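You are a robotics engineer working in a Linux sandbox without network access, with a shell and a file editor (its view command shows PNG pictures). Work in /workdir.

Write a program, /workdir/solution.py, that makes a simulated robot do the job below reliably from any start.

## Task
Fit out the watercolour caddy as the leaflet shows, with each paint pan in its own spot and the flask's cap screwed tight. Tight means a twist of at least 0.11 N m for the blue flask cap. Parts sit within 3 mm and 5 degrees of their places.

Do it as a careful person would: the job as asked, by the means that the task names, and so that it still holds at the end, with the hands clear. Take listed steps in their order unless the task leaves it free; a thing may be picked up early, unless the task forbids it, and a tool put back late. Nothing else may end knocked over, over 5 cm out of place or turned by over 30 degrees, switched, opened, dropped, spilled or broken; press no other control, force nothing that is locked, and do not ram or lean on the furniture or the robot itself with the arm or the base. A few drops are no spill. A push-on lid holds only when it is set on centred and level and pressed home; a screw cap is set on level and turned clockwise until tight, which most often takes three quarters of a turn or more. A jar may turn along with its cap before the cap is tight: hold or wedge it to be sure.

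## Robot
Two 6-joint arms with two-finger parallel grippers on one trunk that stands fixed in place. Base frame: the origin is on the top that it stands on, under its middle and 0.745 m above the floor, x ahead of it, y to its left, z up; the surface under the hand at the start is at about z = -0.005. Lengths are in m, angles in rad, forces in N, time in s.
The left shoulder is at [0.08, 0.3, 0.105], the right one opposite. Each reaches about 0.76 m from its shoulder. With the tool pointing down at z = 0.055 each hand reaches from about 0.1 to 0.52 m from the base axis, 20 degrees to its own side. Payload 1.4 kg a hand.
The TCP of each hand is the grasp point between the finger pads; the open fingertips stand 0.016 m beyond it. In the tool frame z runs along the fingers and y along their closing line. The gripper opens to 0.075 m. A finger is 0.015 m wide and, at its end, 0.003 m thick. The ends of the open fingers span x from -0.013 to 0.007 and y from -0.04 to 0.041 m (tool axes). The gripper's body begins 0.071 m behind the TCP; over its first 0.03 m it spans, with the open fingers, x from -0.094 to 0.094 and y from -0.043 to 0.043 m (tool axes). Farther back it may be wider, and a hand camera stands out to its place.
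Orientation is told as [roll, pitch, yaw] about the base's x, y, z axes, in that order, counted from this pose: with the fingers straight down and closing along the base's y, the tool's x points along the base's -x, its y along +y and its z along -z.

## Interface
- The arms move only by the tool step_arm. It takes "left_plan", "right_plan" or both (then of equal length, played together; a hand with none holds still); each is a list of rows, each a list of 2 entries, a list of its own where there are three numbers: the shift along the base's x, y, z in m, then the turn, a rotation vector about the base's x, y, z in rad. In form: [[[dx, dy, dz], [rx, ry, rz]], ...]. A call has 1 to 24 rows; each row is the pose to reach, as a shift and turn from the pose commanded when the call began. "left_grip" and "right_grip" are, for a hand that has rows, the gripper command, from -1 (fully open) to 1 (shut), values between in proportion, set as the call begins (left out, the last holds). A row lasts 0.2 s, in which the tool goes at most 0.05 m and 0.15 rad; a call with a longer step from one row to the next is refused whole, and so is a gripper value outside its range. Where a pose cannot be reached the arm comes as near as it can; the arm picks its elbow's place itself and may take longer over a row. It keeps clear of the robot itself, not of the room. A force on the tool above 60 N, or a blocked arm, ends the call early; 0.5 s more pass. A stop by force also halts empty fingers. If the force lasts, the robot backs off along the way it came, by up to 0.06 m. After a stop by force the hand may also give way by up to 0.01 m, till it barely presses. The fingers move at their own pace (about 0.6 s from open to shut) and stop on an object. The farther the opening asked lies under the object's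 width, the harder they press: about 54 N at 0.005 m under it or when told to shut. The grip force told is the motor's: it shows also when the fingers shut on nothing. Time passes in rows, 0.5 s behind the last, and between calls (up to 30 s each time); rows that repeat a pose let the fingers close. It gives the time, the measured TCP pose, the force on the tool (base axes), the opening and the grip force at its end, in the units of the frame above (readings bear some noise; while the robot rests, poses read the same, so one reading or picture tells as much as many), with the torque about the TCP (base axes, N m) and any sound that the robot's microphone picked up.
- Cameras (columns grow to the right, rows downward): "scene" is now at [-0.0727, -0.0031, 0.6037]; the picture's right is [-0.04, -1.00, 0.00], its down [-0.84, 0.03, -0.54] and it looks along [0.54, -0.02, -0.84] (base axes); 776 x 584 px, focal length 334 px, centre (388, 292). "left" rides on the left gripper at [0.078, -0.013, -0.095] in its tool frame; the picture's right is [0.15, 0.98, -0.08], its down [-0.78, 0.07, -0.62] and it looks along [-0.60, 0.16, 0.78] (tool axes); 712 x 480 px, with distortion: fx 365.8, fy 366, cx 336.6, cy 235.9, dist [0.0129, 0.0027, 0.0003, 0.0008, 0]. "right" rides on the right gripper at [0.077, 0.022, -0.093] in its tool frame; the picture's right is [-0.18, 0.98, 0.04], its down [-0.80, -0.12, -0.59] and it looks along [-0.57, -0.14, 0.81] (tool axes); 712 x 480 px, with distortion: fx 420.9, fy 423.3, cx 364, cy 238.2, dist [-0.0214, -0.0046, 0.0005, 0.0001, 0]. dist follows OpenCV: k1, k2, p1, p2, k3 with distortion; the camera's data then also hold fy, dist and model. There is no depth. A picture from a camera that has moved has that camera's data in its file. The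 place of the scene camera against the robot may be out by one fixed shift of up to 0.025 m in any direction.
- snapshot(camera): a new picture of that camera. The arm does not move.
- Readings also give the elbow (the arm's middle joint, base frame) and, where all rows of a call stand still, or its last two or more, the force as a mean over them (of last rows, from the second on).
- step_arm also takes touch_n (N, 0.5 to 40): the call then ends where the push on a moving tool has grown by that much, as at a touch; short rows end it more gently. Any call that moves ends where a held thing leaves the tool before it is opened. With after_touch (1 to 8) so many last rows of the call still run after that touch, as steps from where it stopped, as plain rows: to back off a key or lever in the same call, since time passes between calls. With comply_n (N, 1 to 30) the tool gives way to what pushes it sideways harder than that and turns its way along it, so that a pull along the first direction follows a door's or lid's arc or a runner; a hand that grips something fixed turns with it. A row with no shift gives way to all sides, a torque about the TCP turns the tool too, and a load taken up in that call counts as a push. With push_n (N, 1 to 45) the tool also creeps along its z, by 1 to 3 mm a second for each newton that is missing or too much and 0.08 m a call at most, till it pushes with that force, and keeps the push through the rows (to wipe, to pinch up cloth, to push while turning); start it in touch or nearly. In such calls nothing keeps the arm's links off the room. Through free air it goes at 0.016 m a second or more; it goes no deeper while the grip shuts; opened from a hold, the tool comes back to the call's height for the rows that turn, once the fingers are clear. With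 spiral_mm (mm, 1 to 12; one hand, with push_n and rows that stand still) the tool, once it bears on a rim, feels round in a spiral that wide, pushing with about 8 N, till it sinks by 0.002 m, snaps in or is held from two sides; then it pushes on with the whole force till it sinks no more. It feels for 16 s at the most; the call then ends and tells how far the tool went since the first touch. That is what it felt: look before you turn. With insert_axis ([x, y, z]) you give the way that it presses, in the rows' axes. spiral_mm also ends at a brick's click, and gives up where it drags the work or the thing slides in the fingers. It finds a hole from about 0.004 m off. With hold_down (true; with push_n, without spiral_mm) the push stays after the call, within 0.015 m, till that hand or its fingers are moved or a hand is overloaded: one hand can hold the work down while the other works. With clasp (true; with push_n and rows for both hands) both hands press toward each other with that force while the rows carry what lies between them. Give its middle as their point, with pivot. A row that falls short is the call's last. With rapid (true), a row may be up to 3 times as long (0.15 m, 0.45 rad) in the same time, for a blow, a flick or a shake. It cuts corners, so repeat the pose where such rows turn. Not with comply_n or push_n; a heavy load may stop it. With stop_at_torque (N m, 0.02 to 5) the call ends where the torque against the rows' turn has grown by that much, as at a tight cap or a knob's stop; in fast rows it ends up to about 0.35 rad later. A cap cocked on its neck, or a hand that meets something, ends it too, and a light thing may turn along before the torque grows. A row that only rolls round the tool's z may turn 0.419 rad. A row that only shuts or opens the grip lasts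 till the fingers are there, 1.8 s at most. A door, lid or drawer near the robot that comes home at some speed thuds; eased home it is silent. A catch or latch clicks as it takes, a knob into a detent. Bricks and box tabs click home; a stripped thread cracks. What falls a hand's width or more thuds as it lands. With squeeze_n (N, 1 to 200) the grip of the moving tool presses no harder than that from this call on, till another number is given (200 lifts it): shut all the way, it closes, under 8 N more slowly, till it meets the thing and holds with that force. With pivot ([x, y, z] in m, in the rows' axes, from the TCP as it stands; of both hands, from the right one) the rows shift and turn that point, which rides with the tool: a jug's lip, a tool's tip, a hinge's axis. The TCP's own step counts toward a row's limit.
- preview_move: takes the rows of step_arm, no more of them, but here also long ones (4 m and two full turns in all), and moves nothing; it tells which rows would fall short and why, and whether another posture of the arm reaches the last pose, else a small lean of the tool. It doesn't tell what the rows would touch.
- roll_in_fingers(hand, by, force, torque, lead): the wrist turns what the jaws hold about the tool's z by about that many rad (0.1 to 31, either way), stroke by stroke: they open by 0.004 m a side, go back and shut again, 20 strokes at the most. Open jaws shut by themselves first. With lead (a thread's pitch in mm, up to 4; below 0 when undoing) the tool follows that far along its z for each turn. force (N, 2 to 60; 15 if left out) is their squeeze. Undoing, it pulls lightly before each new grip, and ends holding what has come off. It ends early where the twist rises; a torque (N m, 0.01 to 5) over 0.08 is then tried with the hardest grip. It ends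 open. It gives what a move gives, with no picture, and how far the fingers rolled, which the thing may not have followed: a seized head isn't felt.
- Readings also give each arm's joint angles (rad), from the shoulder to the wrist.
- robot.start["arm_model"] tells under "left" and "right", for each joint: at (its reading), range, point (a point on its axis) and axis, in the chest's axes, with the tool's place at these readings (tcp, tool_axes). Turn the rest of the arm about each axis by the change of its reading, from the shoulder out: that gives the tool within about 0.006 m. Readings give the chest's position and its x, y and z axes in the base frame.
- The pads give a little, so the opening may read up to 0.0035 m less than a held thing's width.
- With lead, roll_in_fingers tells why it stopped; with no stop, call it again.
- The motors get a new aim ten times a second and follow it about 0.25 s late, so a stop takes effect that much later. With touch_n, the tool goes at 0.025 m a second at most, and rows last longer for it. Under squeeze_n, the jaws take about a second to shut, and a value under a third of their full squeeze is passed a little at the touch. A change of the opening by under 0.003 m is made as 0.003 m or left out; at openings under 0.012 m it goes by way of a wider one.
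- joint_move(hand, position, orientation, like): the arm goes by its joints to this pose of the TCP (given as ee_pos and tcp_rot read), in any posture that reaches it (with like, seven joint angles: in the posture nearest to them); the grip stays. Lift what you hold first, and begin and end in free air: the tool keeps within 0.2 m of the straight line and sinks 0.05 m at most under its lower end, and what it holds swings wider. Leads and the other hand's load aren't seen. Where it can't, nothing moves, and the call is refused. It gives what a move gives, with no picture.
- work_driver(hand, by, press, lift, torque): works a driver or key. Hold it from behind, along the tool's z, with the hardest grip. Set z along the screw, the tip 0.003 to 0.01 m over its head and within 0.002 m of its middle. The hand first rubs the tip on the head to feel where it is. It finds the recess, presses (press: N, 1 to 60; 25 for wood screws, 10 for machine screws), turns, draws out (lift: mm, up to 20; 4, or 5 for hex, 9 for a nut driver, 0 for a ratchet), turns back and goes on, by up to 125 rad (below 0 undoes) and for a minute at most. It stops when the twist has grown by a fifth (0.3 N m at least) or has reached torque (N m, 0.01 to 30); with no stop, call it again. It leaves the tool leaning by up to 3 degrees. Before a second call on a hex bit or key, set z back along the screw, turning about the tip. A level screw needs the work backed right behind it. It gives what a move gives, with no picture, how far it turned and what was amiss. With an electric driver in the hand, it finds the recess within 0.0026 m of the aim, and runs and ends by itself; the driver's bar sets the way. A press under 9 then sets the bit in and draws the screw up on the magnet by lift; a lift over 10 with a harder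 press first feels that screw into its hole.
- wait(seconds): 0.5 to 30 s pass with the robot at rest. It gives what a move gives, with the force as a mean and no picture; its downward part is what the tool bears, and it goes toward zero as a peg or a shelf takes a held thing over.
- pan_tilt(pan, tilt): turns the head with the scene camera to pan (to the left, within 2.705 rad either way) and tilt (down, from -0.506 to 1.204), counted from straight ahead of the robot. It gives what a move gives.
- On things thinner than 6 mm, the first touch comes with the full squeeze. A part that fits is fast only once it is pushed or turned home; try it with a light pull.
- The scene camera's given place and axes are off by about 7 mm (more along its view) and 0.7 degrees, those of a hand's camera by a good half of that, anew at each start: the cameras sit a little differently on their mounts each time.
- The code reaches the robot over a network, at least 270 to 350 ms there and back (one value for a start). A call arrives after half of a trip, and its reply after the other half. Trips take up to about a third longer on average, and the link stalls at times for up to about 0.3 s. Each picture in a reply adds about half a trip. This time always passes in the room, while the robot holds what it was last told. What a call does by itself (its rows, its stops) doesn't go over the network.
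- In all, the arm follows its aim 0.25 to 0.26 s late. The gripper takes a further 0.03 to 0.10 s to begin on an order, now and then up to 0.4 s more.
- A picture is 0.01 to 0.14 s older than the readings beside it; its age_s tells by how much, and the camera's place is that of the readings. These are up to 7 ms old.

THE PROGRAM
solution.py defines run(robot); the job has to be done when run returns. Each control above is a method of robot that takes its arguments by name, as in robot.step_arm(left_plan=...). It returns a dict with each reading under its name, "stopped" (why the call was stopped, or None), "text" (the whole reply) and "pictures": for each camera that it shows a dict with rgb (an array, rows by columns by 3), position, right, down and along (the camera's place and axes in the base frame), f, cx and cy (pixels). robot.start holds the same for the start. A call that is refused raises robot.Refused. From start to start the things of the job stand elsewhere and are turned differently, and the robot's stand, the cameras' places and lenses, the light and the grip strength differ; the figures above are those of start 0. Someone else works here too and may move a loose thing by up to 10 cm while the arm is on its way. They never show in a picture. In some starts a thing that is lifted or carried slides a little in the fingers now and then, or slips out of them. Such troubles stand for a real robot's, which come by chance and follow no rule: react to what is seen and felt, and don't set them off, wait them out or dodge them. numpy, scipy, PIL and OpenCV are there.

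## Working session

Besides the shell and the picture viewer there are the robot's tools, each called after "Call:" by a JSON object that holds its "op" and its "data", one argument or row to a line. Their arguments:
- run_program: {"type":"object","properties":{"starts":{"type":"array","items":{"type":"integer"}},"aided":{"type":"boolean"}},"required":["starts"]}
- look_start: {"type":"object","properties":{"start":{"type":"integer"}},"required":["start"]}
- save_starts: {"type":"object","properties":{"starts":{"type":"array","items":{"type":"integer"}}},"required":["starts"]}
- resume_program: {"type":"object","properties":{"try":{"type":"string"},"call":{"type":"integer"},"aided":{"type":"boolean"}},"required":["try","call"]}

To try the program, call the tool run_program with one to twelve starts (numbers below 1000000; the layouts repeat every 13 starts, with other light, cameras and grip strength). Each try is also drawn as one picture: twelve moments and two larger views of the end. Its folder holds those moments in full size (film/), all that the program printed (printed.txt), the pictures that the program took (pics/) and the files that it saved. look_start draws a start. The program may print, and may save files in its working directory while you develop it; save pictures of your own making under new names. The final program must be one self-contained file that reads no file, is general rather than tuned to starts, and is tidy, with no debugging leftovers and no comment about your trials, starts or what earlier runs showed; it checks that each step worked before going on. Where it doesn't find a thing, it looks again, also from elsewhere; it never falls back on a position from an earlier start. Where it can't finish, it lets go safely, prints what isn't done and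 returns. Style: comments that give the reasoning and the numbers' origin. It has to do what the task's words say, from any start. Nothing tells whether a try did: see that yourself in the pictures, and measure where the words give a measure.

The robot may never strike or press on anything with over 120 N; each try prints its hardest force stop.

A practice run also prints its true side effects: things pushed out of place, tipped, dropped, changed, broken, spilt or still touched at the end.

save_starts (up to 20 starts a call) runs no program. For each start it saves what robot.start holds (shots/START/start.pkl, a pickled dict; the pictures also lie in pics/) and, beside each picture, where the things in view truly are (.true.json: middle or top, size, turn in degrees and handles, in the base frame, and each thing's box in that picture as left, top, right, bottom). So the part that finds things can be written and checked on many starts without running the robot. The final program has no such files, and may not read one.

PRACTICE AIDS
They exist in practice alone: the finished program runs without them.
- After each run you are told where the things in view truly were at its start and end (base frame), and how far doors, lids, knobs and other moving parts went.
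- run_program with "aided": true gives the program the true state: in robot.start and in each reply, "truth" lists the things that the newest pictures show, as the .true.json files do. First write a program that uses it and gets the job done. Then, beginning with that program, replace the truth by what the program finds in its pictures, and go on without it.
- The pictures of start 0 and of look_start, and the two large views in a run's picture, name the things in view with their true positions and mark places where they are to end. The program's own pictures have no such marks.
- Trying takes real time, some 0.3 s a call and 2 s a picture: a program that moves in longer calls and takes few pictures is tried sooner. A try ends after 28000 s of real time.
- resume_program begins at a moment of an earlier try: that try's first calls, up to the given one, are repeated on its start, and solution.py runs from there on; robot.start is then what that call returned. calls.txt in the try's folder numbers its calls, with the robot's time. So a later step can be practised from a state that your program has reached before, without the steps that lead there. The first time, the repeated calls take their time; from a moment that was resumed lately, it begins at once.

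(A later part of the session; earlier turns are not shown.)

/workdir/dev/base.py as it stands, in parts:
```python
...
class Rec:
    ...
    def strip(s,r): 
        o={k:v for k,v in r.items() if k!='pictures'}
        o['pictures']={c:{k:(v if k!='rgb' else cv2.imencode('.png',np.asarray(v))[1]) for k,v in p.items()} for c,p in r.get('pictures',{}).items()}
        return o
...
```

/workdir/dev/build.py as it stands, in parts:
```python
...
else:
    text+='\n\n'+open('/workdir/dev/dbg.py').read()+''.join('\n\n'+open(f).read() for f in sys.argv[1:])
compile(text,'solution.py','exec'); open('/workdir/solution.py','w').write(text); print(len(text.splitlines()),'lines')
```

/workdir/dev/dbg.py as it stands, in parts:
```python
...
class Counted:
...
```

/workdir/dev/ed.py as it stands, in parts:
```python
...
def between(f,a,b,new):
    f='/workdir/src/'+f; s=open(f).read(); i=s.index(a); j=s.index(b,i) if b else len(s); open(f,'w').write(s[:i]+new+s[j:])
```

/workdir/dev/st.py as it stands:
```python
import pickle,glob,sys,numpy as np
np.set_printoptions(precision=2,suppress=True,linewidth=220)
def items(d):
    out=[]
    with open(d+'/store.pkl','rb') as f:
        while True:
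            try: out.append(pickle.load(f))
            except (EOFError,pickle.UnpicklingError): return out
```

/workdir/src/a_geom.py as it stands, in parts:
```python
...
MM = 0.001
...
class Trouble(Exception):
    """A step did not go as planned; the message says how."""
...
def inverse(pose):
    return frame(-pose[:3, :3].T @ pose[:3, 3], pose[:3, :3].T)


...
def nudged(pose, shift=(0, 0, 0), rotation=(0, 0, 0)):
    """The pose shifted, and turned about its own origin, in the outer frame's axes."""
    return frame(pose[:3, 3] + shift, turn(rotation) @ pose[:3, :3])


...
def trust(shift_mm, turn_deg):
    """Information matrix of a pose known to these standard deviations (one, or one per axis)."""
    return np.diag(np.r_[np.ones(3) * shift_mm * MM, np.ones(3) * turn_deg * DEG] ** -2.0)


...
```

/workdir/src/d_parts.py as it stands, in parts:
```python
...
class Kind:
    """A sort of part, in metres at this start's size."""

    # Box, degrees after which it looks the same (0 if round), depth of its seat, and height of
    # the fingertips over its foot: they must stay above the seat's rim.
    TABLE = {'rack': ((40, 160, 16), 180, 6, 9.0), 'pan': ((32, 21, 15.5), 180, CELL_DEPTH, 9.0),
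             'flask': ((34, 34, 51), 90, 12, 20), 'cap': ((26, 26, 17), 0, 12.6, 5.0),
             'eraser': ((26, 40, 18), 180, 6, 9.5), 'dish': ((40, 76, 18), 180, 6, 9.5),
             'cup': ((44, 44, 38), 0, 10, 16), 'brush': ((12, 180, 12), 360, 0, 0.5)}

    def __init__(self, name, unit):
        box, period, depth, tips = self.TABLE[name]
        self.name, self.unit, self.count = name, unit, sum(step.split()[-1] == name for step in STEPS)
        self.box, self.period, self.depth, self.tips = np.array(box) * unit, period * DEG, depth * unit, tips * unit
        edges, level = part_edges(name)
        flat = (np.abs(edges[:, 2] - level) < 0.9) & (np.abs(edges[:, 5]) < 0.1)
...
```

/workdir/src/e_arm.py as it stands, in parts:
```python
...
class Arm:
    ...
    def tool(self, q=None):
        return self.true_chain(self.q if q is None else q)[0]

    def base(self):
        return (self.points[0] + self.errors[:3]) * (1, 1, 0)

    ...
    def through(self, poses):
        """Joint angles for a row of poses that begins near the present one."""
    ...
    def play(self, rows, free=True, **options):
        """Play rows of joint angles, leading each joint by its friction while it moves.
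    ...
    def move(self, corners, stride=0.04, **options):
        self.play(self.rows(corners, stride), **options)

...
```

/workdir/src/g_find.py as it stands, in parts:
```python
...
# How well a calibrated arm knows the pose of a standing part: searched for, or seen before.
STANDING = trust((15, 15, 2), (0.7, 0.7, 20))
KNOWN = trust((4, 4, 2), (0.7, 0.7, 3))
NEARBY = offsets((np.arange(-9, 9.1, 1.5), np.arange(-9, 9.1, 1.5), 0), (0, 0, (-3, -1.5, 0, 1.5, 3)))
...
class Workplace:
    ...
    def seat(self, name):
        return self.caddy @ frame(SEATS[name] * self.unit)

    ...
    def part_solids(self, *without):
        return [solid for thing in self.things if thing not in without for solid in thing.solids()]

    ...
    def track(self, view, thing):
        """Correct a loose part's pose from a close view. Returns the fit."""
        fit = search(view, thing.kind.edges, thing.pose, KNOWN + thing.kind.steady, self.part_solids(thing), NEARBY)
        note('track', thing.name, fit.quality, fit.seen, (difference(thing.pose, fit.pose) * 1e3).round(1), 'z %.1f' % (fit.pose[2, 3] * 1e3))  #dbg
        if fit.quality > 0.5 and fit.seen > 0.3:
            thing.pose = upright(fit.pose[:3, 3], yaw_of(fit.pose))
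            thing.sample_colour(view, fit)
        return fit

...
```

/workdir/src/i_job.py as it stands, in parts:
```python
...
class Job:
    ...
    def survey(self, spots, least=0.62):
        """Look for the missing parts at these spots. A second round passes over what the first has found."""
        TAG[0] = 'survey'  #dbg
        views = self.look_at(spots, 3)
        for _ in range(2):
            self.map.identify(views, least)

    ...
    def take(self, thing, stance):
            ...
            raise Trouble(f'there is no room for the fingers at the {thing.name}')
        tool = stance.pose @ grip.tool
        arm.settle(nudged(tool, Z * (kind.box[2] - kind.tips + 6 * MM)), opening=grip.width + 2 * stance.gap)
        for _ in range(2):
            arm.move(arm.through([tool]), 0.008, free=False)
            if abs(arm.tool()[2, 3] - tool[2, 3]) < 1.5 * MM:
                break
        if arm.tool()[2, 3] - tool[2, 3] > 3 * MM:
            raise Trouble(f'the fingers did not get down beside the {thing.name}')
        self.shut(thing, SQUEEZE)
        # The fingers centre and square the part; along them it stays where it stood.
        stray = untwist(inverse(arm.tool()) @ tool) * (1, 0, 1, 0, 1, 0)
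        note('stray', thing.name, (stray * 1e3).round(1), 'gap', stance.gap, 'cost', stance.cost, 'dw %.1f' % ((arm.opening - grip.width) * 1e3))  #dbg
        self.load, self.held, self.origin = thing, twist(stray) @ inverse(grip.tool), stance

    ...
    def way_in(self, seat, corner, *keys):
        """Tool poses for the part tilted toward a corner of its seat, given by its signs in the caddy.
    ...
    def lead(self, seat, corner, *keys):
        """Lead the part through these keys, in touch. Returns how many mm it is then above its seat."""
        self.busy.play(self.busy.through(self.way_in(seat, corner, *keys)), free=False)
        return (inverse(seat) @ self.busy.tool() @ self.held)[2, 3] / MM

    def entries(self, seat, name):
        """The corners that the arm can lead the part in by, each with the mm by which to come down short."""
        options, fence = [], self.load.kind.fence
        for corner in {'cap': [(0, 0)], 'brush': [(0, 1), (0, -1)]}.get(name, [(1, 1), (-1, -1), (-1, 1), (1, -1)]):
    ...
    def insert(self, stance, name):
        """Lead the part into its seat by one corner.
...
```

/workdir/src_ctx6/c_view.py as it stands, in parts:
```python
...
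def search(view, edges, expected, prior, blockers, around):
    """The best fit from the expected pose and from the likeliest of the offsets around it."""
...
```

View /workdir/runs/025_start71/film.png

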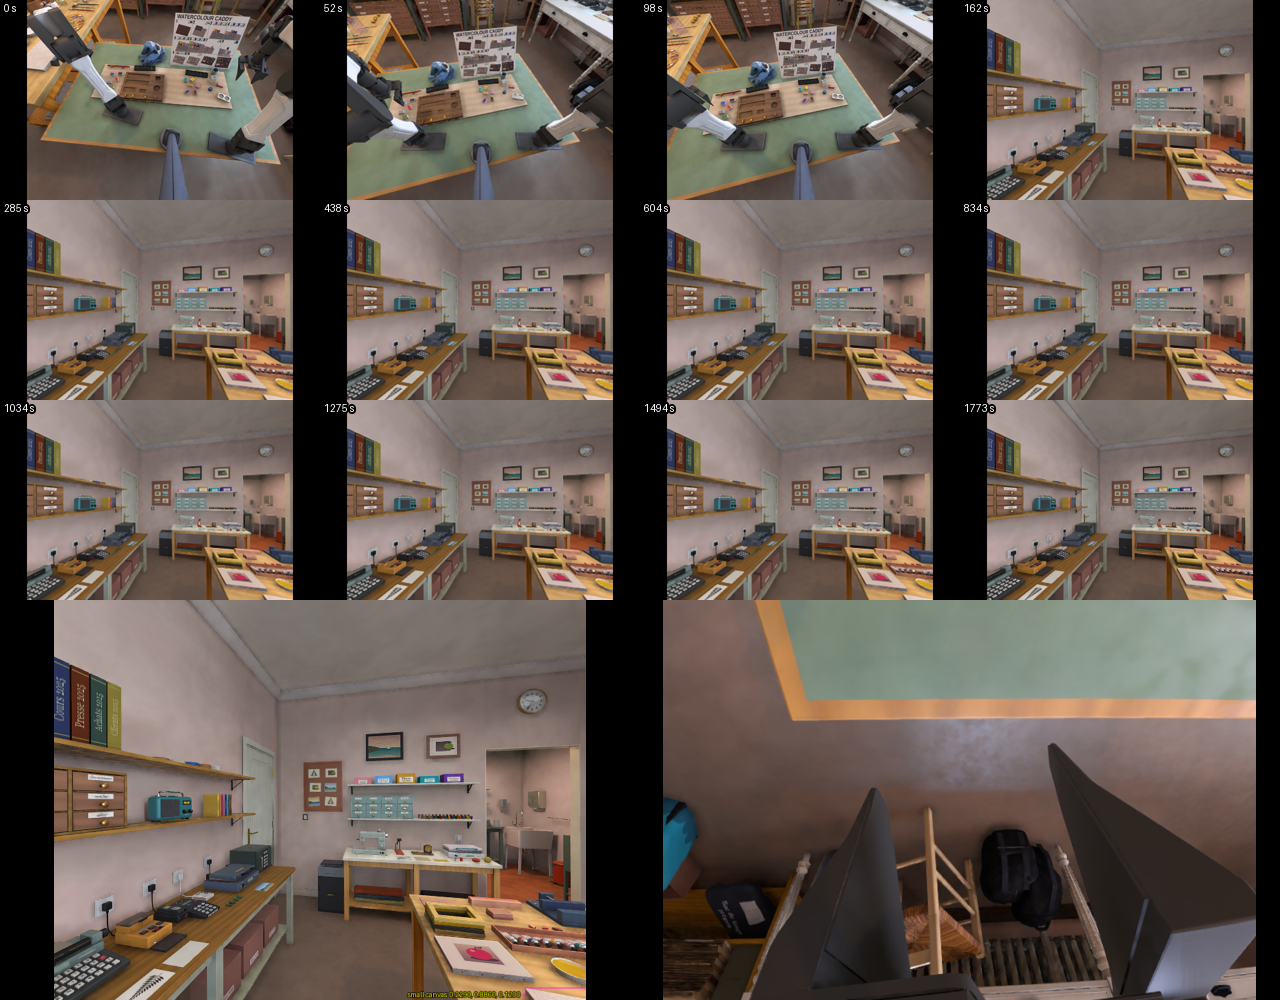

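```bash
cd /workdir; awk -F'[][]' '$2>=246 && $2<=282' runs/025_start71/notes.txt | cut -c1-200 | grep -v "caddy\|COLOUR" | head -48; grep "held\|STAGE.*look" runs/025_start71/notes.txt | grep pan | awk '/held/{h=$0} /STAGE/{print substr(h,1,85) " | " substr($0,index($0,"look"),70)}'
```

```text
[246] grip left w 75.0 [ 0.3  0.7 -0.2] [0.01 0.   0.02]
[247] SEATED red pan 0.976 1.0 off 1.019 [-0.4  0.3  0.8 -5.1 -0.  -4.7] ('TRUE', array([-0.7,  0. ,  0.5]), 0)
[247] CHECKPOINT red pan cpu 61 t 532
[247] ROUTE pink pan left True 1.477 1.521 (1, 0.25)
[248] play left 19 True [ 0.4  4.   9.5 -8.3 -1.8  0.5] [-0.6 -0.1 -4.2  2.9  4.6 -0.2] [ 1.8 -1.   0.4] w 75.0
[249] track pink pan 0.78 1.0 [-1.6  1.7 -1.4  1.9 -0.4 -6.3] z 0.8
[250] play left 5 True [ 0.9  1.3  1.3  0.1 -0.9 -2.5] [-0.6 -0.1 -1.   1.4  1.7 -3.5] [-1.7  2.2  0. ] w 43.1
[251] play left 5 False [ 2.   1.1  7.7 -0.1 -1.7 -1.8] [-2.1  0.7 -2.5  5.6  6.2 -4. ] [-1.2  2.3 -1.1] w 43.1
[252] play left 4 False [ 1.4  1.2 10.7 -4.2  3.7  0.5] [-1.1  1.3 -3.3  8.1  1.9 -0.4] [-1.4  1.4 -0.8] w 43.1
[254] grip left w 29.1 [-0.1 -0.1  2.6] [-0.01  0.01  0.02]
[254] stray pink pan [-0.5  0.  -2.9  0.  -3.8 -0. ] gap 0.006 cost 1.459 dw -0.9
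[255] play left 22 True [-0.8 -3.7 -3.6  1.9 -2.4  1.5] [ 0.6 -0.2  1.7 -2.3 -5.   2.1] [ 0.   0.  -0.5] w 29.1
[256] held pink pan 0.814 0.551 [-2.6  0.1 -0.3 -0.7 13.3  0. ]
[257] play left 8 True [-0.7 -1.9  2.8  4.   1.  -1.1] [-1.7  0.1 -0.2  0.3  4.5 -0.4] [ 0.8  0.4 -0.3] w 29.1
[258] play left 4 True [ 1.6 -1.9  0.8 -0.2  1.  -1.6] [-0.1 -0.2  0.2  1.1 -1.8 -3.1] [0.6 0.3 0.2] w 29.1
[259] held pink pan 0.952 0.551 [  0.8  -0.   -0.9  -0.9 -19.5   0.5]
[259] STAGE pink pan left (1, 0.25) (1, 1) look [-4.4 -3.6 12. ] ('TRUE', array([-4.8, -2.3, 12.5]), 12) [0.6 0.3 0.2]
[260] play left 5 True [-1.4 -1.2  1.4  0.4 -2.6  2.8] [-0.6 -0.2  0.  -2.6  1.4  4.1] [-0.5  0.2 -0.1] w 29.1
[261] play left 7 False [-1.  -3.2 -9.6 11.1 -2.7 -0.2] [ 0.6 -0.1  3.1 -2.5 -1.9  1. ] [1.2 0.8 2.9] w 29.1
[261] STAGE pink pan left (1, 0.25) (1, 1) touch [-4.6 -5.   2.7]  [1.2 0.8 2.9]
[261] FELT -0.528
[262] play left 10 False [  6.5  -5.9   1.3  26.2 -24.9   1. ] [ -5.5  -6.8   2.3 -27.7  17.6  -3.4] [-0.5 -2.4  0.1] w 29.1
[262] STAGE pink pan left (1, 0.25) (1, 1) drag [-0.3  1.6  2.2]  [-0.5 -2.4  0.1]
[263] play left 16 False [ -5.3 -21.6 -15.4  30.2  -7.3   4. ] [-1.3  0.   8.4 -7.4 -5.8  8.9] [-1.   0.   7.2] w 29.1
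[263] STAGE pink pan left (1, 0.25) (1, 1) press [-1.2  0.2  4.3]  [-1.   0.   7.2]
[264] play left 13 False [ -5.2 -32.1 -22.1  44.4  -3.4  -2.9] [ -1.6   0.7  12.4  -3.1 -10.3   2.3] [-0.6 -1.5  9.7] w 29.1
[264] STAGE pink pan left (1, 0.25) (1, 1) press2 [-1.3  1.   4.2]  [-0.6 -1.5  9.7]
[264] PRESSED pink pan (1, 1) [ 1.2 -1.   4.4  5.3  9.4  2.3] [-0.6 -1.5  9.7]
[265] play left 5 True [-2.   1.8  2.2  3.3 -0.  -2. ] [-1.5  0.5 -0.9  0.   6.7  0.1] [ 1.   0.8 -0.7] w 29.1
[266] play left 8 True [-0.7 -4.1  3.1 -0.9 -0.9 -1.8] [-0.4 -0.   0.2 -0.4 -2.7 -1.1] [-1.   0.  -0.9] w 29.1
[267] held pink pan 0.973 0.551 [ 0.2 -0.  -0.4  1.3  4.7 -0.9]
[267] STAGE pink pan left (1, 0.25) (-1, 1) look [ 4.4 -4.5 12.3] ('TRUE', array([ 4.2, -3.4, 12.5]), 11) [-1.   0.  -0.9]
[268] play left 7 False [-4.7 -8.7 -5.1 10.2 -2.4 -2. ] [-0.3  0.7  3.1 -1.7 -4.4  2.5] [-0.2  0.   3.6] w 29.1
[268] STAGE pink pan left (1, 0.25) (-1, 1) touch [ 5.1 -4.   2.7]  [-0.2  0.   3.6]
[268] FELT -0.506
[269] play left 10 False [  6.1   0.6 -11.5 -20.6 -17.1  -2.2] [  8.9  -3.1   4.  -12.  -33.8 -10.6] [ 2.2 -2.2 -1.1] w 29.1
[269] STAGE pink pan left (1, 0.25) (-1, 1) drag [1.4 2.  3.8]  [ 2.2 -2.2 -1.1]
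[270] play left 16 False [ -2.1 -20.5 -18.6  16.1   2.7   5. ] [  3.    1.    9.1   2.6 -21.3   7.1] [-1.3  0.5  6.7] w 29.1
[270] STAGE pink pan left (1, 0.25) (-1, 1) press [3.4 0.2 4.7]  [-1.3  0.5  6.7]
[271] play left 13 False [ -5.1 -28.  -27.2  30.2  -2.6  -3.9] [  3.2   0.9  12.8  -2.1 -25.4   1.1] [-1.6 -0.6  9.5] w 29.1
[271] STAGE pink pan left (1, 0.25) (-1, 1) press2 [3.7 0.1 4.4]  [-1.6 -0.6  9.5]
[271] PRESSED pink pan (-1, 1) [-3.8 -0.1  4.8  7.6 24.3  1.3] [-1.6 -0.6  9.5]
[272] play left 5 True [-2.   2.6  0.8  5.1 -0.   0. ] [-1.6  0.5 -0.8 -0.1  8.3  2. ] [-0.3 -0.1  0. ] w 29.1
[273] play left 8 True [-5.4 -2.   0.2 -0.7 -4.  -3.7] [ 0.3  0.7  0.3 -3.8 -2.3  1.2] [0.9 0.6 0.7] w 29.1
[274] held pink pan 0.987 0.538 [ 0.5  0.1 -0.9  0.6 -6.4 -1.5]
[274] STAGE pink pan left (1, 0.25) (-1, -1) look [ 2.3  1.  12.5] ('TRUE', array([ 2.1,  1.2, 12.5]), 10) [0.9 0.6 0.7]
[275] play left 7 False [  0.9  -3.5 -11.   12.9  -0.2   0.5] [ 0.5 -0.3  3.4 -0.4 -1.4 -0.4] [-0.2  0.   3.3] w 29.1
[275] STAGE pink pan left (1, 0.25) (-1, -1) touch [2.6 1.2 3. ]  [-0.2  0.   3.3]
[189] held yellow pan 0.903 0.654 [ 0.2  0.  -0.2  2.4 -1.3 -2.1] | look [-5.  -4.9 12.1] ('TRUE', array([-5.3, -6.7, 11.5]), 11) [-0.5 -0
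[210] held orange pan 0.916 0.59 [ 0.3  0.  -0.4 -0.3 -9.9 -0.9] | look [-5.4 -2.7 11.9] ('TRUE', array([-5.5, -0.7, 14.5]), 13) [-0.6 -0
[236] held red pan 0.91 0.59 [ 0.1  0.  -0.3  0.1  6.1 -1.3] | look [-5.7 -4.4 11.2] ('TRUE', array([-6.5, -2.8, 13.5]), 12) [-0.8 -0
[259] held pink pan 0.952 0.551 [  0.8  -0.   -0.9  -0.9 -19.5   0.5] | look [-4.4 -3.6 12. ] ('TRUE', array([-4.8, -2.3, 12.5]), 12) [0.6 0.3
[267] held pink pan 0.973 0.551 [ 0.2 -0.  -0.4  1.3  4.7 -0.9] | look [ 4.4 -4.5 12.3] ('TRUE', array([ 4.2, -3.4, 12.5]), 11) [-1.   0
[274] held pink pan 0.987 0.538 [ 0.5  0.1 -0.9  0.6 -6.4 -1.5] | look [ 2.3  1.  12.5] ('TRUE', array([ 2.1,  1.2, 12.5]), 10) [0.9 0.6
[309] held pink pan 0.84 0.654 [-0.1  0.1  0.1  2.9 -2.  -1.4] | look [-5.4 -4.5 12. ] ('TRUE', array([-6.7, -6. , 10.5]), 11) [0.5 1. 
[331] held purple pan 0.901 0.628 [-0.1  0.1 -0.  -1.  -0.6 -1.2] | look [-4.2 -6.  10.1] ('TRUE', array([-4.6, -3.6, 11.5]), 13) [-0.8  0
[351] held blue pan 0.735 0.615 [ 0.4  0.1 -0.6 -1.5 -3.1 -0.4] | look [-4.1 -3.8 12. ] ('TRUE', array([-4.7, -1.7, 13.5]), 12) [-1.   0
[375] held teal pan 0.943 0.458 [  0.8  -0.   -1.3  -0.6 -22.6  -1.8] | look [-5.1 -5.9 14.6] ('TRUE', array([-4. , -6. , 13.5]), 10) [-1.  -0
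[396] held green pan 0.743 0.667 [ 0.7 -0.1 -1.  -3.9 -4.9  1.6] | look [-5.7 -3.8 12.2] ('TRUE', array([-4.8, -2.9, 14.5]), 12) [-0.4  0
[417] held beige pan 0.913 0.654 [ 0.6 -0.  -0.9  2.7 -1.4 -2.9] | look [-4.7 -5.1 12.4] ('TRUE', array([-3.8, -5.4, 11.5]), 11) [-0.8 -0
[437] held brown pan 0.907 0.654 [-0.   0.4  0.  -1.4  0.3 -1.3] | look [-5.  -5.  11.2] ('TRUE', array([-4.7, -2.3, 13.5]), 13) [0.7 1. 
[458] held grey pan 0.907 0.615 [ 0.3  0.4 -0.5 -2.4 -1.3  0.5] | look [-3.9 -5.  11.3] ('TRUE', array([-4. , -1.7, 13.5]), 12) [ 0.  -1
[478] held black pan 0.894 0.628 [ 0.4 -0.1 -0.6  1.5  3.5 -3.1] | look [-4.7 -3.4 12. ] ('TRUE', array([-4.1,  0.2, 14.5]), 12) [-1.   0
```

```bash
cd /workdir; cat > dev/t37.py <<'EOF'
import re,glob,numpy as np,sys
np.set_printoptions(precision=1,suppress=True,linewidth=200)
arr=lambda l,i:np.array(re.findall(r'\[([^\]\[]*)\]',l)[i].replace(',',' ').split(),float)
rows=[]
for d in sorted(sum((glob.glob(f'/workdir/runs/{r}_*') for r in sys.argv[1:]),[])):
    cur=None
    for l in open(d+'/notes.txt'):
        if 'ROUTE' in l: cur=dict(l=l,held=[],name=re.search(r'ROUTE (.*?) (left|right)',l)[1],lab=l[l.rindex('('):].strip())
        if cur is None: continue
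        if ' track ' in l and 'tz' not in cur: cur['tz']=float(l.split('z ')[-1])
        if ' stray ' in l: cur['stray']=arr(l,1)[2]
        if ' held ' in l and 'felt' not in cur: cur['held'].append(arr(l,1)[:3])
        if 'STAGE' in l and ' look ' in l and 'TRUE' in l and 'err' not in cur: cur['err']=arr(l,2)-arr(l,1)
        if 'FELT' in l: cur.setdefault('felt',float(l.split()[-1]))
        if 'PRESSED' in l and 'pan' in l and 'felt' in cur and 'err' in cur:
            rows.append((cur['tz'],cur['stray'],sum(cur['held'])[2],cur['err'][2],cur['felt'],arr(l,1)[2],arr(l,2)[2])); 
            if len(sys.argv)==2 and len(rows)<16: print(d[-4:],cur['name'].ljust(11),cur['lab'].ljust(10),np.array(rows[-1]))
            cur=None
R=np.array(rows); print('trackz stray held err felt left force',len(R)); print(R.mean(0),R.std(0)); np.set_printoptions(precision=2); print(np.corrcoef(R.T))
EOF
python3 dev/t37.py 025 | head -30; python3 dev/t37.py 024 | head -30
```

```text
rt71 yellow pan  (1, 0)     [ 1.7  0.7 -0.6 -0.6  1.  -0.   3.9]
rt71 orange pan  (1, 0)     [-1.7  0.2 -0.9  2.6 -3.1  2.3  7.9]
rt71 red pan     (1, 0)     [-1.5 -0.2 -1.3  2.3 -1.9  2.7  8.9]
rt71 pink pan    (1, 0.25)  [ 0.8 -2.9 -1.2  0.5 -0.5  4.4  9.7]
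rt71 pink pan    (1, 0)     [ 4.2  0.3 -0.2 -1.5  2.3 -0.4  3.8]
rt71 purple pan  (1, 0)     [ 2.1  0.   0.5  1.4 -2.1 -0.6  3. ]
rt71 blue pan    (1, 0)     [-1.3  0.4 -1.6  1.5 -2.3  1.9  7.6]
rt71 teal pan    (0, 0)     [ 1.3 -4.1 -1.2 -1.1  0.8  2.2 11.1]
rt71 green pan   (1, -0.25) [-1.7  1.1 -2.4  2.3 -2.7  2.   8.4]
rt71 beige pan   (1, 0)     [ 1.4  0.6 -2.5 -0.9  0.4  0.   2.7]
rt71 brown pan   (1, 0)     [ 0.6  3.  -0.5  2.3 -2.2 -0.2  1.9]
rt71 grey pan    (1, 0)     [-0.6  1.  -1.4  2.2 -2.5  1.2  3.6]
rt71 black pan   (1, 0)     [-2.7  0.4 -1.8  2.5 -2.7  2.7  9.7]
trackz stray held err felt left force 13
[ 0.2  0.  -1.2  1.  -1.2  1.4  6.3] [1.9 1.7 0.8 1.5 1.7 1.5 3.1]
[[ 1.   -0.16  0.56 -0.81  0.83 -0.61 -0.52]
 [-0.16  1.    0.01  0.44 -0.37 -0.55 -0.67]
 [ 0.56  0.01  1.   -0.13  0.19 -0.44 -0.38]
 [-0.81  0.44 -0.13  1.   -0.97  0.32  0.16]
 [ 0.83 -0.37  0.19 -0.97  1.   -0.32 -0.17]
 [-0.61 -0.55 -0.44  0.32 -0.32  1.    0.88]
 [-0.52 -0.67 -0.38  0.16 -0.17  0.88  1.  ]]
rt69 yellow pan  (1, 0)     [-1.8  0.2 -1.   1.6  0.1  0.1  3.4]
rt69 orange pan  (1, 0)     [-1.   1.2  1.2  0.4 -0.2 -0.4  3.6]
rt69 red pan     (1, 0.25)  [ 2.9  0.1 -1.6  1.4 -2.1  1.5  3. ]
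rt69 pink pan    (1, 0)     [-0.5 -0.1  0.4  1.1 -0.3 -0.   1.2]
rt69 purple pan  (1, 0)     [ 0.5  0.7 -0.7  2.7 -2.4  0.5  2.5]
rt69 blue pan    (1, 0)     [ 0.1  1.3 -1.2  2.7 -2.9  1.2  3.3]
rt69 teal pan    (0, 0)     [-0.8 -1.2 -1.6  0.5 -0.8  0.4  3.6]
rt69 green pan   (1, 0.25)  [ 1.7  1.5 -2.4  1.8 -2.2  0.4  1.6]
rt69 beige pan   (1, 0)     [-0.8  0.  -2.2  2.7 -2.8  2.1  4.9]
rt69 brown pan   (1, 0)     [ 0.1  1.  -0.4  3.3 -3.8  0.8  2.4]
rt69 grey pan    (1, 0)     [-3.4 -1.  -0.9  3.  -3.   2.7  6.1]
rt69 black pan   (1, 0)     [-3.8  0.3 -1.2  2.5 -3.2  2.6  3.2]
trackz stray held err felt left force 12
[-0.6  0.3 -1.   2.  -2.   1.   3.2] [1.8 0.8 1.  0.9 1.3 1.  1.3]
[[ 1.    0.41 -0.22 -0.18  0.01 -0.4  -0.53]
 [ 0.41  1.    0.14  0.16 -0.17 -0.34 -0.51]
 [-0.22  0.14  1.   -0.29  0.41 -0.46 -0.15]
 [-0.18  0.16 -0.29  1.   -0.87  0.63  0.25]
 [ 0.01 -0.17  0.41 -0.87  1.   -0.72 -0.21]
 [-0.4  -0.34 -0.46  0.63 -0.72  1.    0.61]
 [-0.53 -0.51 -0.15  0.25 -0.21  0.61  1.  ]]
```

```bash
cd /workdir; awk -F'[][]' '($2>=670 && $2<=747) || ($2>=779 && $2<=822)' runs/025_start71/notes.txt | cut -c1-170 | grep -v " caddy\|COLOUR\| play \|grip \|touch\|press2\|PRESSED" | head -70
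```

```text
[670] SEATED eraser 0.79 1.0 off 1.854 [ 0.4  0.8  1.5  5.8 -7.4 13.6] None
[670] CHECKPOINT eraser cpu 77 t 1411
[670] ROUTE dish right False 0.33 0.602 (1, 0)
[675] track dish 0.008 1.0 [ 0.1  0.5 -0.1 -0.3  0.2  9.2] z -1.8
[675] TROUBLE the dish is not where it was
[675] CHECKPOINT trouble cpu 77 t 1426
[690] guess dish 0.905 [0.931 0.9   0.885 0.864 0.834] free TAKEN [  32.  -452.7   -0.5] 169
[690] ROUTE dish right False 0.964 1.171 (1, 0.25)
[693] track dish 0.929 1.0 [-1.3  1.1  0.6 -3.7 -3.  -3. ] z 0.1
[699] stray dish [ 0.   0.   0.5  0.  -1.3 -0. ] gap 0.006 cost 0.963 dw -0.3
[701] held dish 0.755 0.785 [-0.4 -0.4 -0.9  2.7  2.2 -6.3]
[705] ROUTE dish left True 0.385 1.459 (1, 0)
[709] track dish 0.897 1.0 [-0.2  0.7  2.5 -7.8 -3.1  6.3] z 2.5
[713] stray dish [0.2 0.  0.7 0.  5.7 0. ] gap 0.006 cost 0.388 dw -0.3
[715] held dish 0.859 0.802 [ 0.9  0.2 -1.2 13.6 -0.6  0.2]
[719] held dish 0.86 0.802 [ 0.   0.  -0.1  4.8  0.1  2.4]
[719] STAGE dish left (1, 0) (1, 1) look [-7.  -5.7 10.2] ('TRUE', array([-6.3, -4.6,  9.9]), 5) [ 0.1  0.  -2.1]
[723] FELT 0.006
[724] STAGE dish left (1, 0) (1, 1) drag [-0.9  0.1  1.7]  [ 1.5 -3.1  3.7]
[725] STAGE dish left (1, 0) (1, 1) press [-2.  -1.2  4.8]  [-0.9  1.  13. ]
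[731] held dish 0.882 0.814 [  0.1  -0.2  -0.4  -9.9 -10.3   5.2]
[731] STAGE dish left (1, 0) (-1, -1) look [ 3.9  6.7 10.3] ('TRUE', array([ 4.7,  7.2, 10.9]), 4) [ 0.4  0.6 -1.1]
[732] FELT 0.378
[733] STAGE dish left (1, 0) (-1, -1) drag [ 0.9 -1.   1. ]  [-1.1  1.5  2.9]
[734] STAGE dish left (1, 0) (-1, -1) press [ 1.2 -0.   3.6]  [-1.6 -0.3 10.9]
[740] held dish 0.87 0.814 [  0.    0.1  -0.1   4.1 -10.   -0.1]
[740] STAGE dish left (1, 0) (-1, 1) look [ 3.1 -5.5 10.7] ('TRUE', array([ 3.9, -4.9,  9.9]), 5) [ 0.3 -1.  -2. ]
[744] FELT -0.368
[745] STAGE dish left (1, 0) (-1, 1) drag [-1.7  2.4  1.4]  [ 1.3 -2.3 -1.8]
[746] STAGE dish left (1, 0) (-1, 1) press [-0.6 -1.   0.3]  [-0.6  0.8  5.3]
[779] SEATED cup 0.975 1.0 off 0.821 [ 0.2  0.1  0.6 -6.5 -2.3 -0.9] ('TRUE', array([0.8, 1.7, 0.6]), 0)
[779] CHECKPOINT cup cpu 84 t 1627
[779] ROUTE brush left True 0.391 2.682 (3, 0)
[783] track brush 0.41 0.823 [-8.7 -6.2 -0.   0.4  0.1 50.1] z 6.0
[783] TROUBLE the brush is not where it was
[783] CHECKPOINT trouble cpu 84 t 1640
[794] guess brush 0.901 [0.962 0.904 0.837 0.811] free TAKEN [153.5 203.7   6.4] -167
[794] ROUTE brush left True 1.078 3.547 (3, -0.25)
[796] track brush 0.827 0.833 [-3.8 -1.   0.1 -0.2  0.   3.5] z 6.5
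[800] stray brush [-0.5  0.  -1.7 -0.  -0.4  0. ] gap 0.006 cost 1.073 dw -0.8
[803] held brush 0.604 0.353 [-1.6  0.5  0.   0.1 -1.4 -8.2]
[805] held brush 0.574 0.347 [-0.1  0.1  0.1 -0.  -0.6  1. ]
[805] STAGE brush left (3, -0.25) (0, 1) look [ 0.7 -7.6 15.3] None [-0.3  0.   0.2]
[807] FELT -3.691
[808] STAGE brush left (3, -0.25) (0, 1) drag [ 0.7 -0.  -6.8]  [-1.1 -1.5  1.6]
[809] STAGE brush left (3, -0.25) (0, 1) press [ 1.8 -0.5  0.2]  [-1.6 -1.9  5.8]
[821] SEATED brush 0.623 1.0 off 2.191 [-0.4  1.3  0.6 17.4  0.4 10.9] None
[821] SEATED brush 0.732 1.0 off 1.691 [-0.1  1.6  0.4  4.2 -0.3  1.5] None
[821] SEATED brush 0.72 1.0 off 2.066 [-0.1  1.4  0.6 15.1 -0.1  5.7] None
[821] VOTES [3.]
[821] CHECKPOINT brush cpu 93 t 1723
```

```bash
cd /workdir; grep "guess brush\|guess dish\|track brush" runs/025_start71/notes.txt | cut -c1-160; cat > dev/t38.py <<'EOF'
from u import *
import u; u.note=lambda *a:None
d='/workdir/runs/'+sys.argv[1]; key=sys.argv[2]; last=None
for it in items(d):
    if it[1]=='view':
        for t in it[7] or ():
            if key in t['name']:
                s=(t['centre'],t.get('yaw'),t.get('tilt'))
                if s!=last: print(it[0],it[3],t['name'],*s)
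                last=s
EOF
cd dev; python3 t38.py 025_start71 "wash brush" | head;  python3 t38.py 025_start71 "dish" | head -4; python3 t38.py 025_start71 "rest" | head -4
```

```text
[117] guess dish 0.932 [0.933 0.933 0.93  0.923 0.901 0.882] free TAKEN [ -46.5 -500.9   -1.7] 170
[117] guess brush 0.792 [0.92  0.866 0.59  0.497 0.343 0.307] free TAKEN [161.1 210.6   6.1] -168
[690] guess dish 0.905 [0.931 0.9   0.885 0.864 0.834] free TAKEN [  32.  -452.7   -0.5] 169
[783] track brush 0.41 0.823 [-8.7 -6.2 -0.   0.4  0.1 50.1] z 6.0
[794] guess brush 0.901 [0.962 0.904 0.837 0.811] free TAKEN [153.5 203.7   6.4] -167
[796] track brush 0.827 0.833 [-3.8 -1.   0.1 -0.2  0.   3.5] z 6.5
71 survey red wash brush [0.362, 0.48, 0.015] -166.0 90
343 take blue pan red wash brush [0.363, 0.48, 0.015] -166.0 90
825 final red wash brush [0.178, 0.24, 0.03] 13.0 90
57 survey twin mixing dish [0.328, -0.241, 0.011] -100.0 0
715 insert dish twin mixing dish [0.201, 0.322, 0.05] -77.0 1
719 insert dish twin mixing dish [0.197, 0.318, 0.036] -78.0 5
731 insert dish twin mixing dish [0.205, 0.332, 0.037] -78.0 4
```

```bash
cd /workdir; cat > /tmp/e4.py <<'EOF'
import sys; sys.path.insert(0,'/workdir/dev'); from ed import *
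f='d_parts.py'
sub(f,"180, 6, 9.0), 'pan'","180, 6, 10), 'pan'"); sub(f,"CELL_DEPTH, 9.0)","CELL_DEPTH, 10)"); sub(f,"180, 6, 9.5)","180, 6, 11)",0)
f='g_find.py'
sub(f,"fit = search(view, thing.kind.edges, thing.pose, KNOWN + thing.kind.steady, self.part_solids(thing), NEARBY)",
"""# A small part's height comes out 2 mm wrong in a picture, the board's only 1 mm by the arm.
        prior = trust((4, 4, 0.6), (0.7, 0.7, 3)) + thing.kind.steady
        fit = search(view, thing.kind.edges, thing.pose, prior, self.part_solids(thing), NEARBY)""")
sub(f,"STANDING = trust((15, 15, 2), (0.7, 0.7, 20))","STANDING = trust((15, 15, 1), (0.7, 0.7, 20))")
f='i_job.py'
between(f,"        for _ in range(2):\n            arm.move(arm.through([tool]), 0.008","            raise Trouble(f'the fingers did not get down",
'''        aim = tool
        for _ in range(3):
            arm.move(arm.through([aim]), 0.008, free=False)
            excess = arm.tool()[2, 3] - tool[2, 3]
            if abs(excess) < 1.2 * MM:
                break
            aim = nudged(aim, -0.7 * Z * np.clip(excess, -3 * MM, 3 * MM))
        if excess > 2.5 * MM:
''')
sub(f,'''        """Lead the part through these keys, in touch. Returns how many mm it is then above its seat."""
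        self.busy.play(self.busy.through(self.way_in(seat, corner, *keys)), free=False)
        return (inverse(seat) @ self.busy.tool() @ self.held)[2, 3] / MM
''','''        """Lead the part through these keys, in touch. Returns how many mm it is then above its seat."""
        arm = self.busy
        # The farther the arm reaches the softer it is (1.5 N/mm at 0.12 m, 0.8 at 0.25 m) and the deeper it aims.
        deeper = 0.01 * (np.linalg.norm(seat[:3, 3] - arm.base()) - 0.25)
        arm.play(arm.through(self.way_in(nudged(seat, -deeper * Z), corner, *keys)), free=False)
        return (inverse(seat) @ arm.tool() @ self.held)[2, 3] / MM
''')
EOF
python3 /tmp/e4.py
cat > dev/x3.py <<'EOF'
_run = run
def run(robot):
    cv2.setNumThreads(1); _run(Counted(robot)); robot.pan_tilt(pan=0.3, tilt=1.0)
EOF
python3 dev/build.py dev/x3.py
```

```text
1820 lines
```

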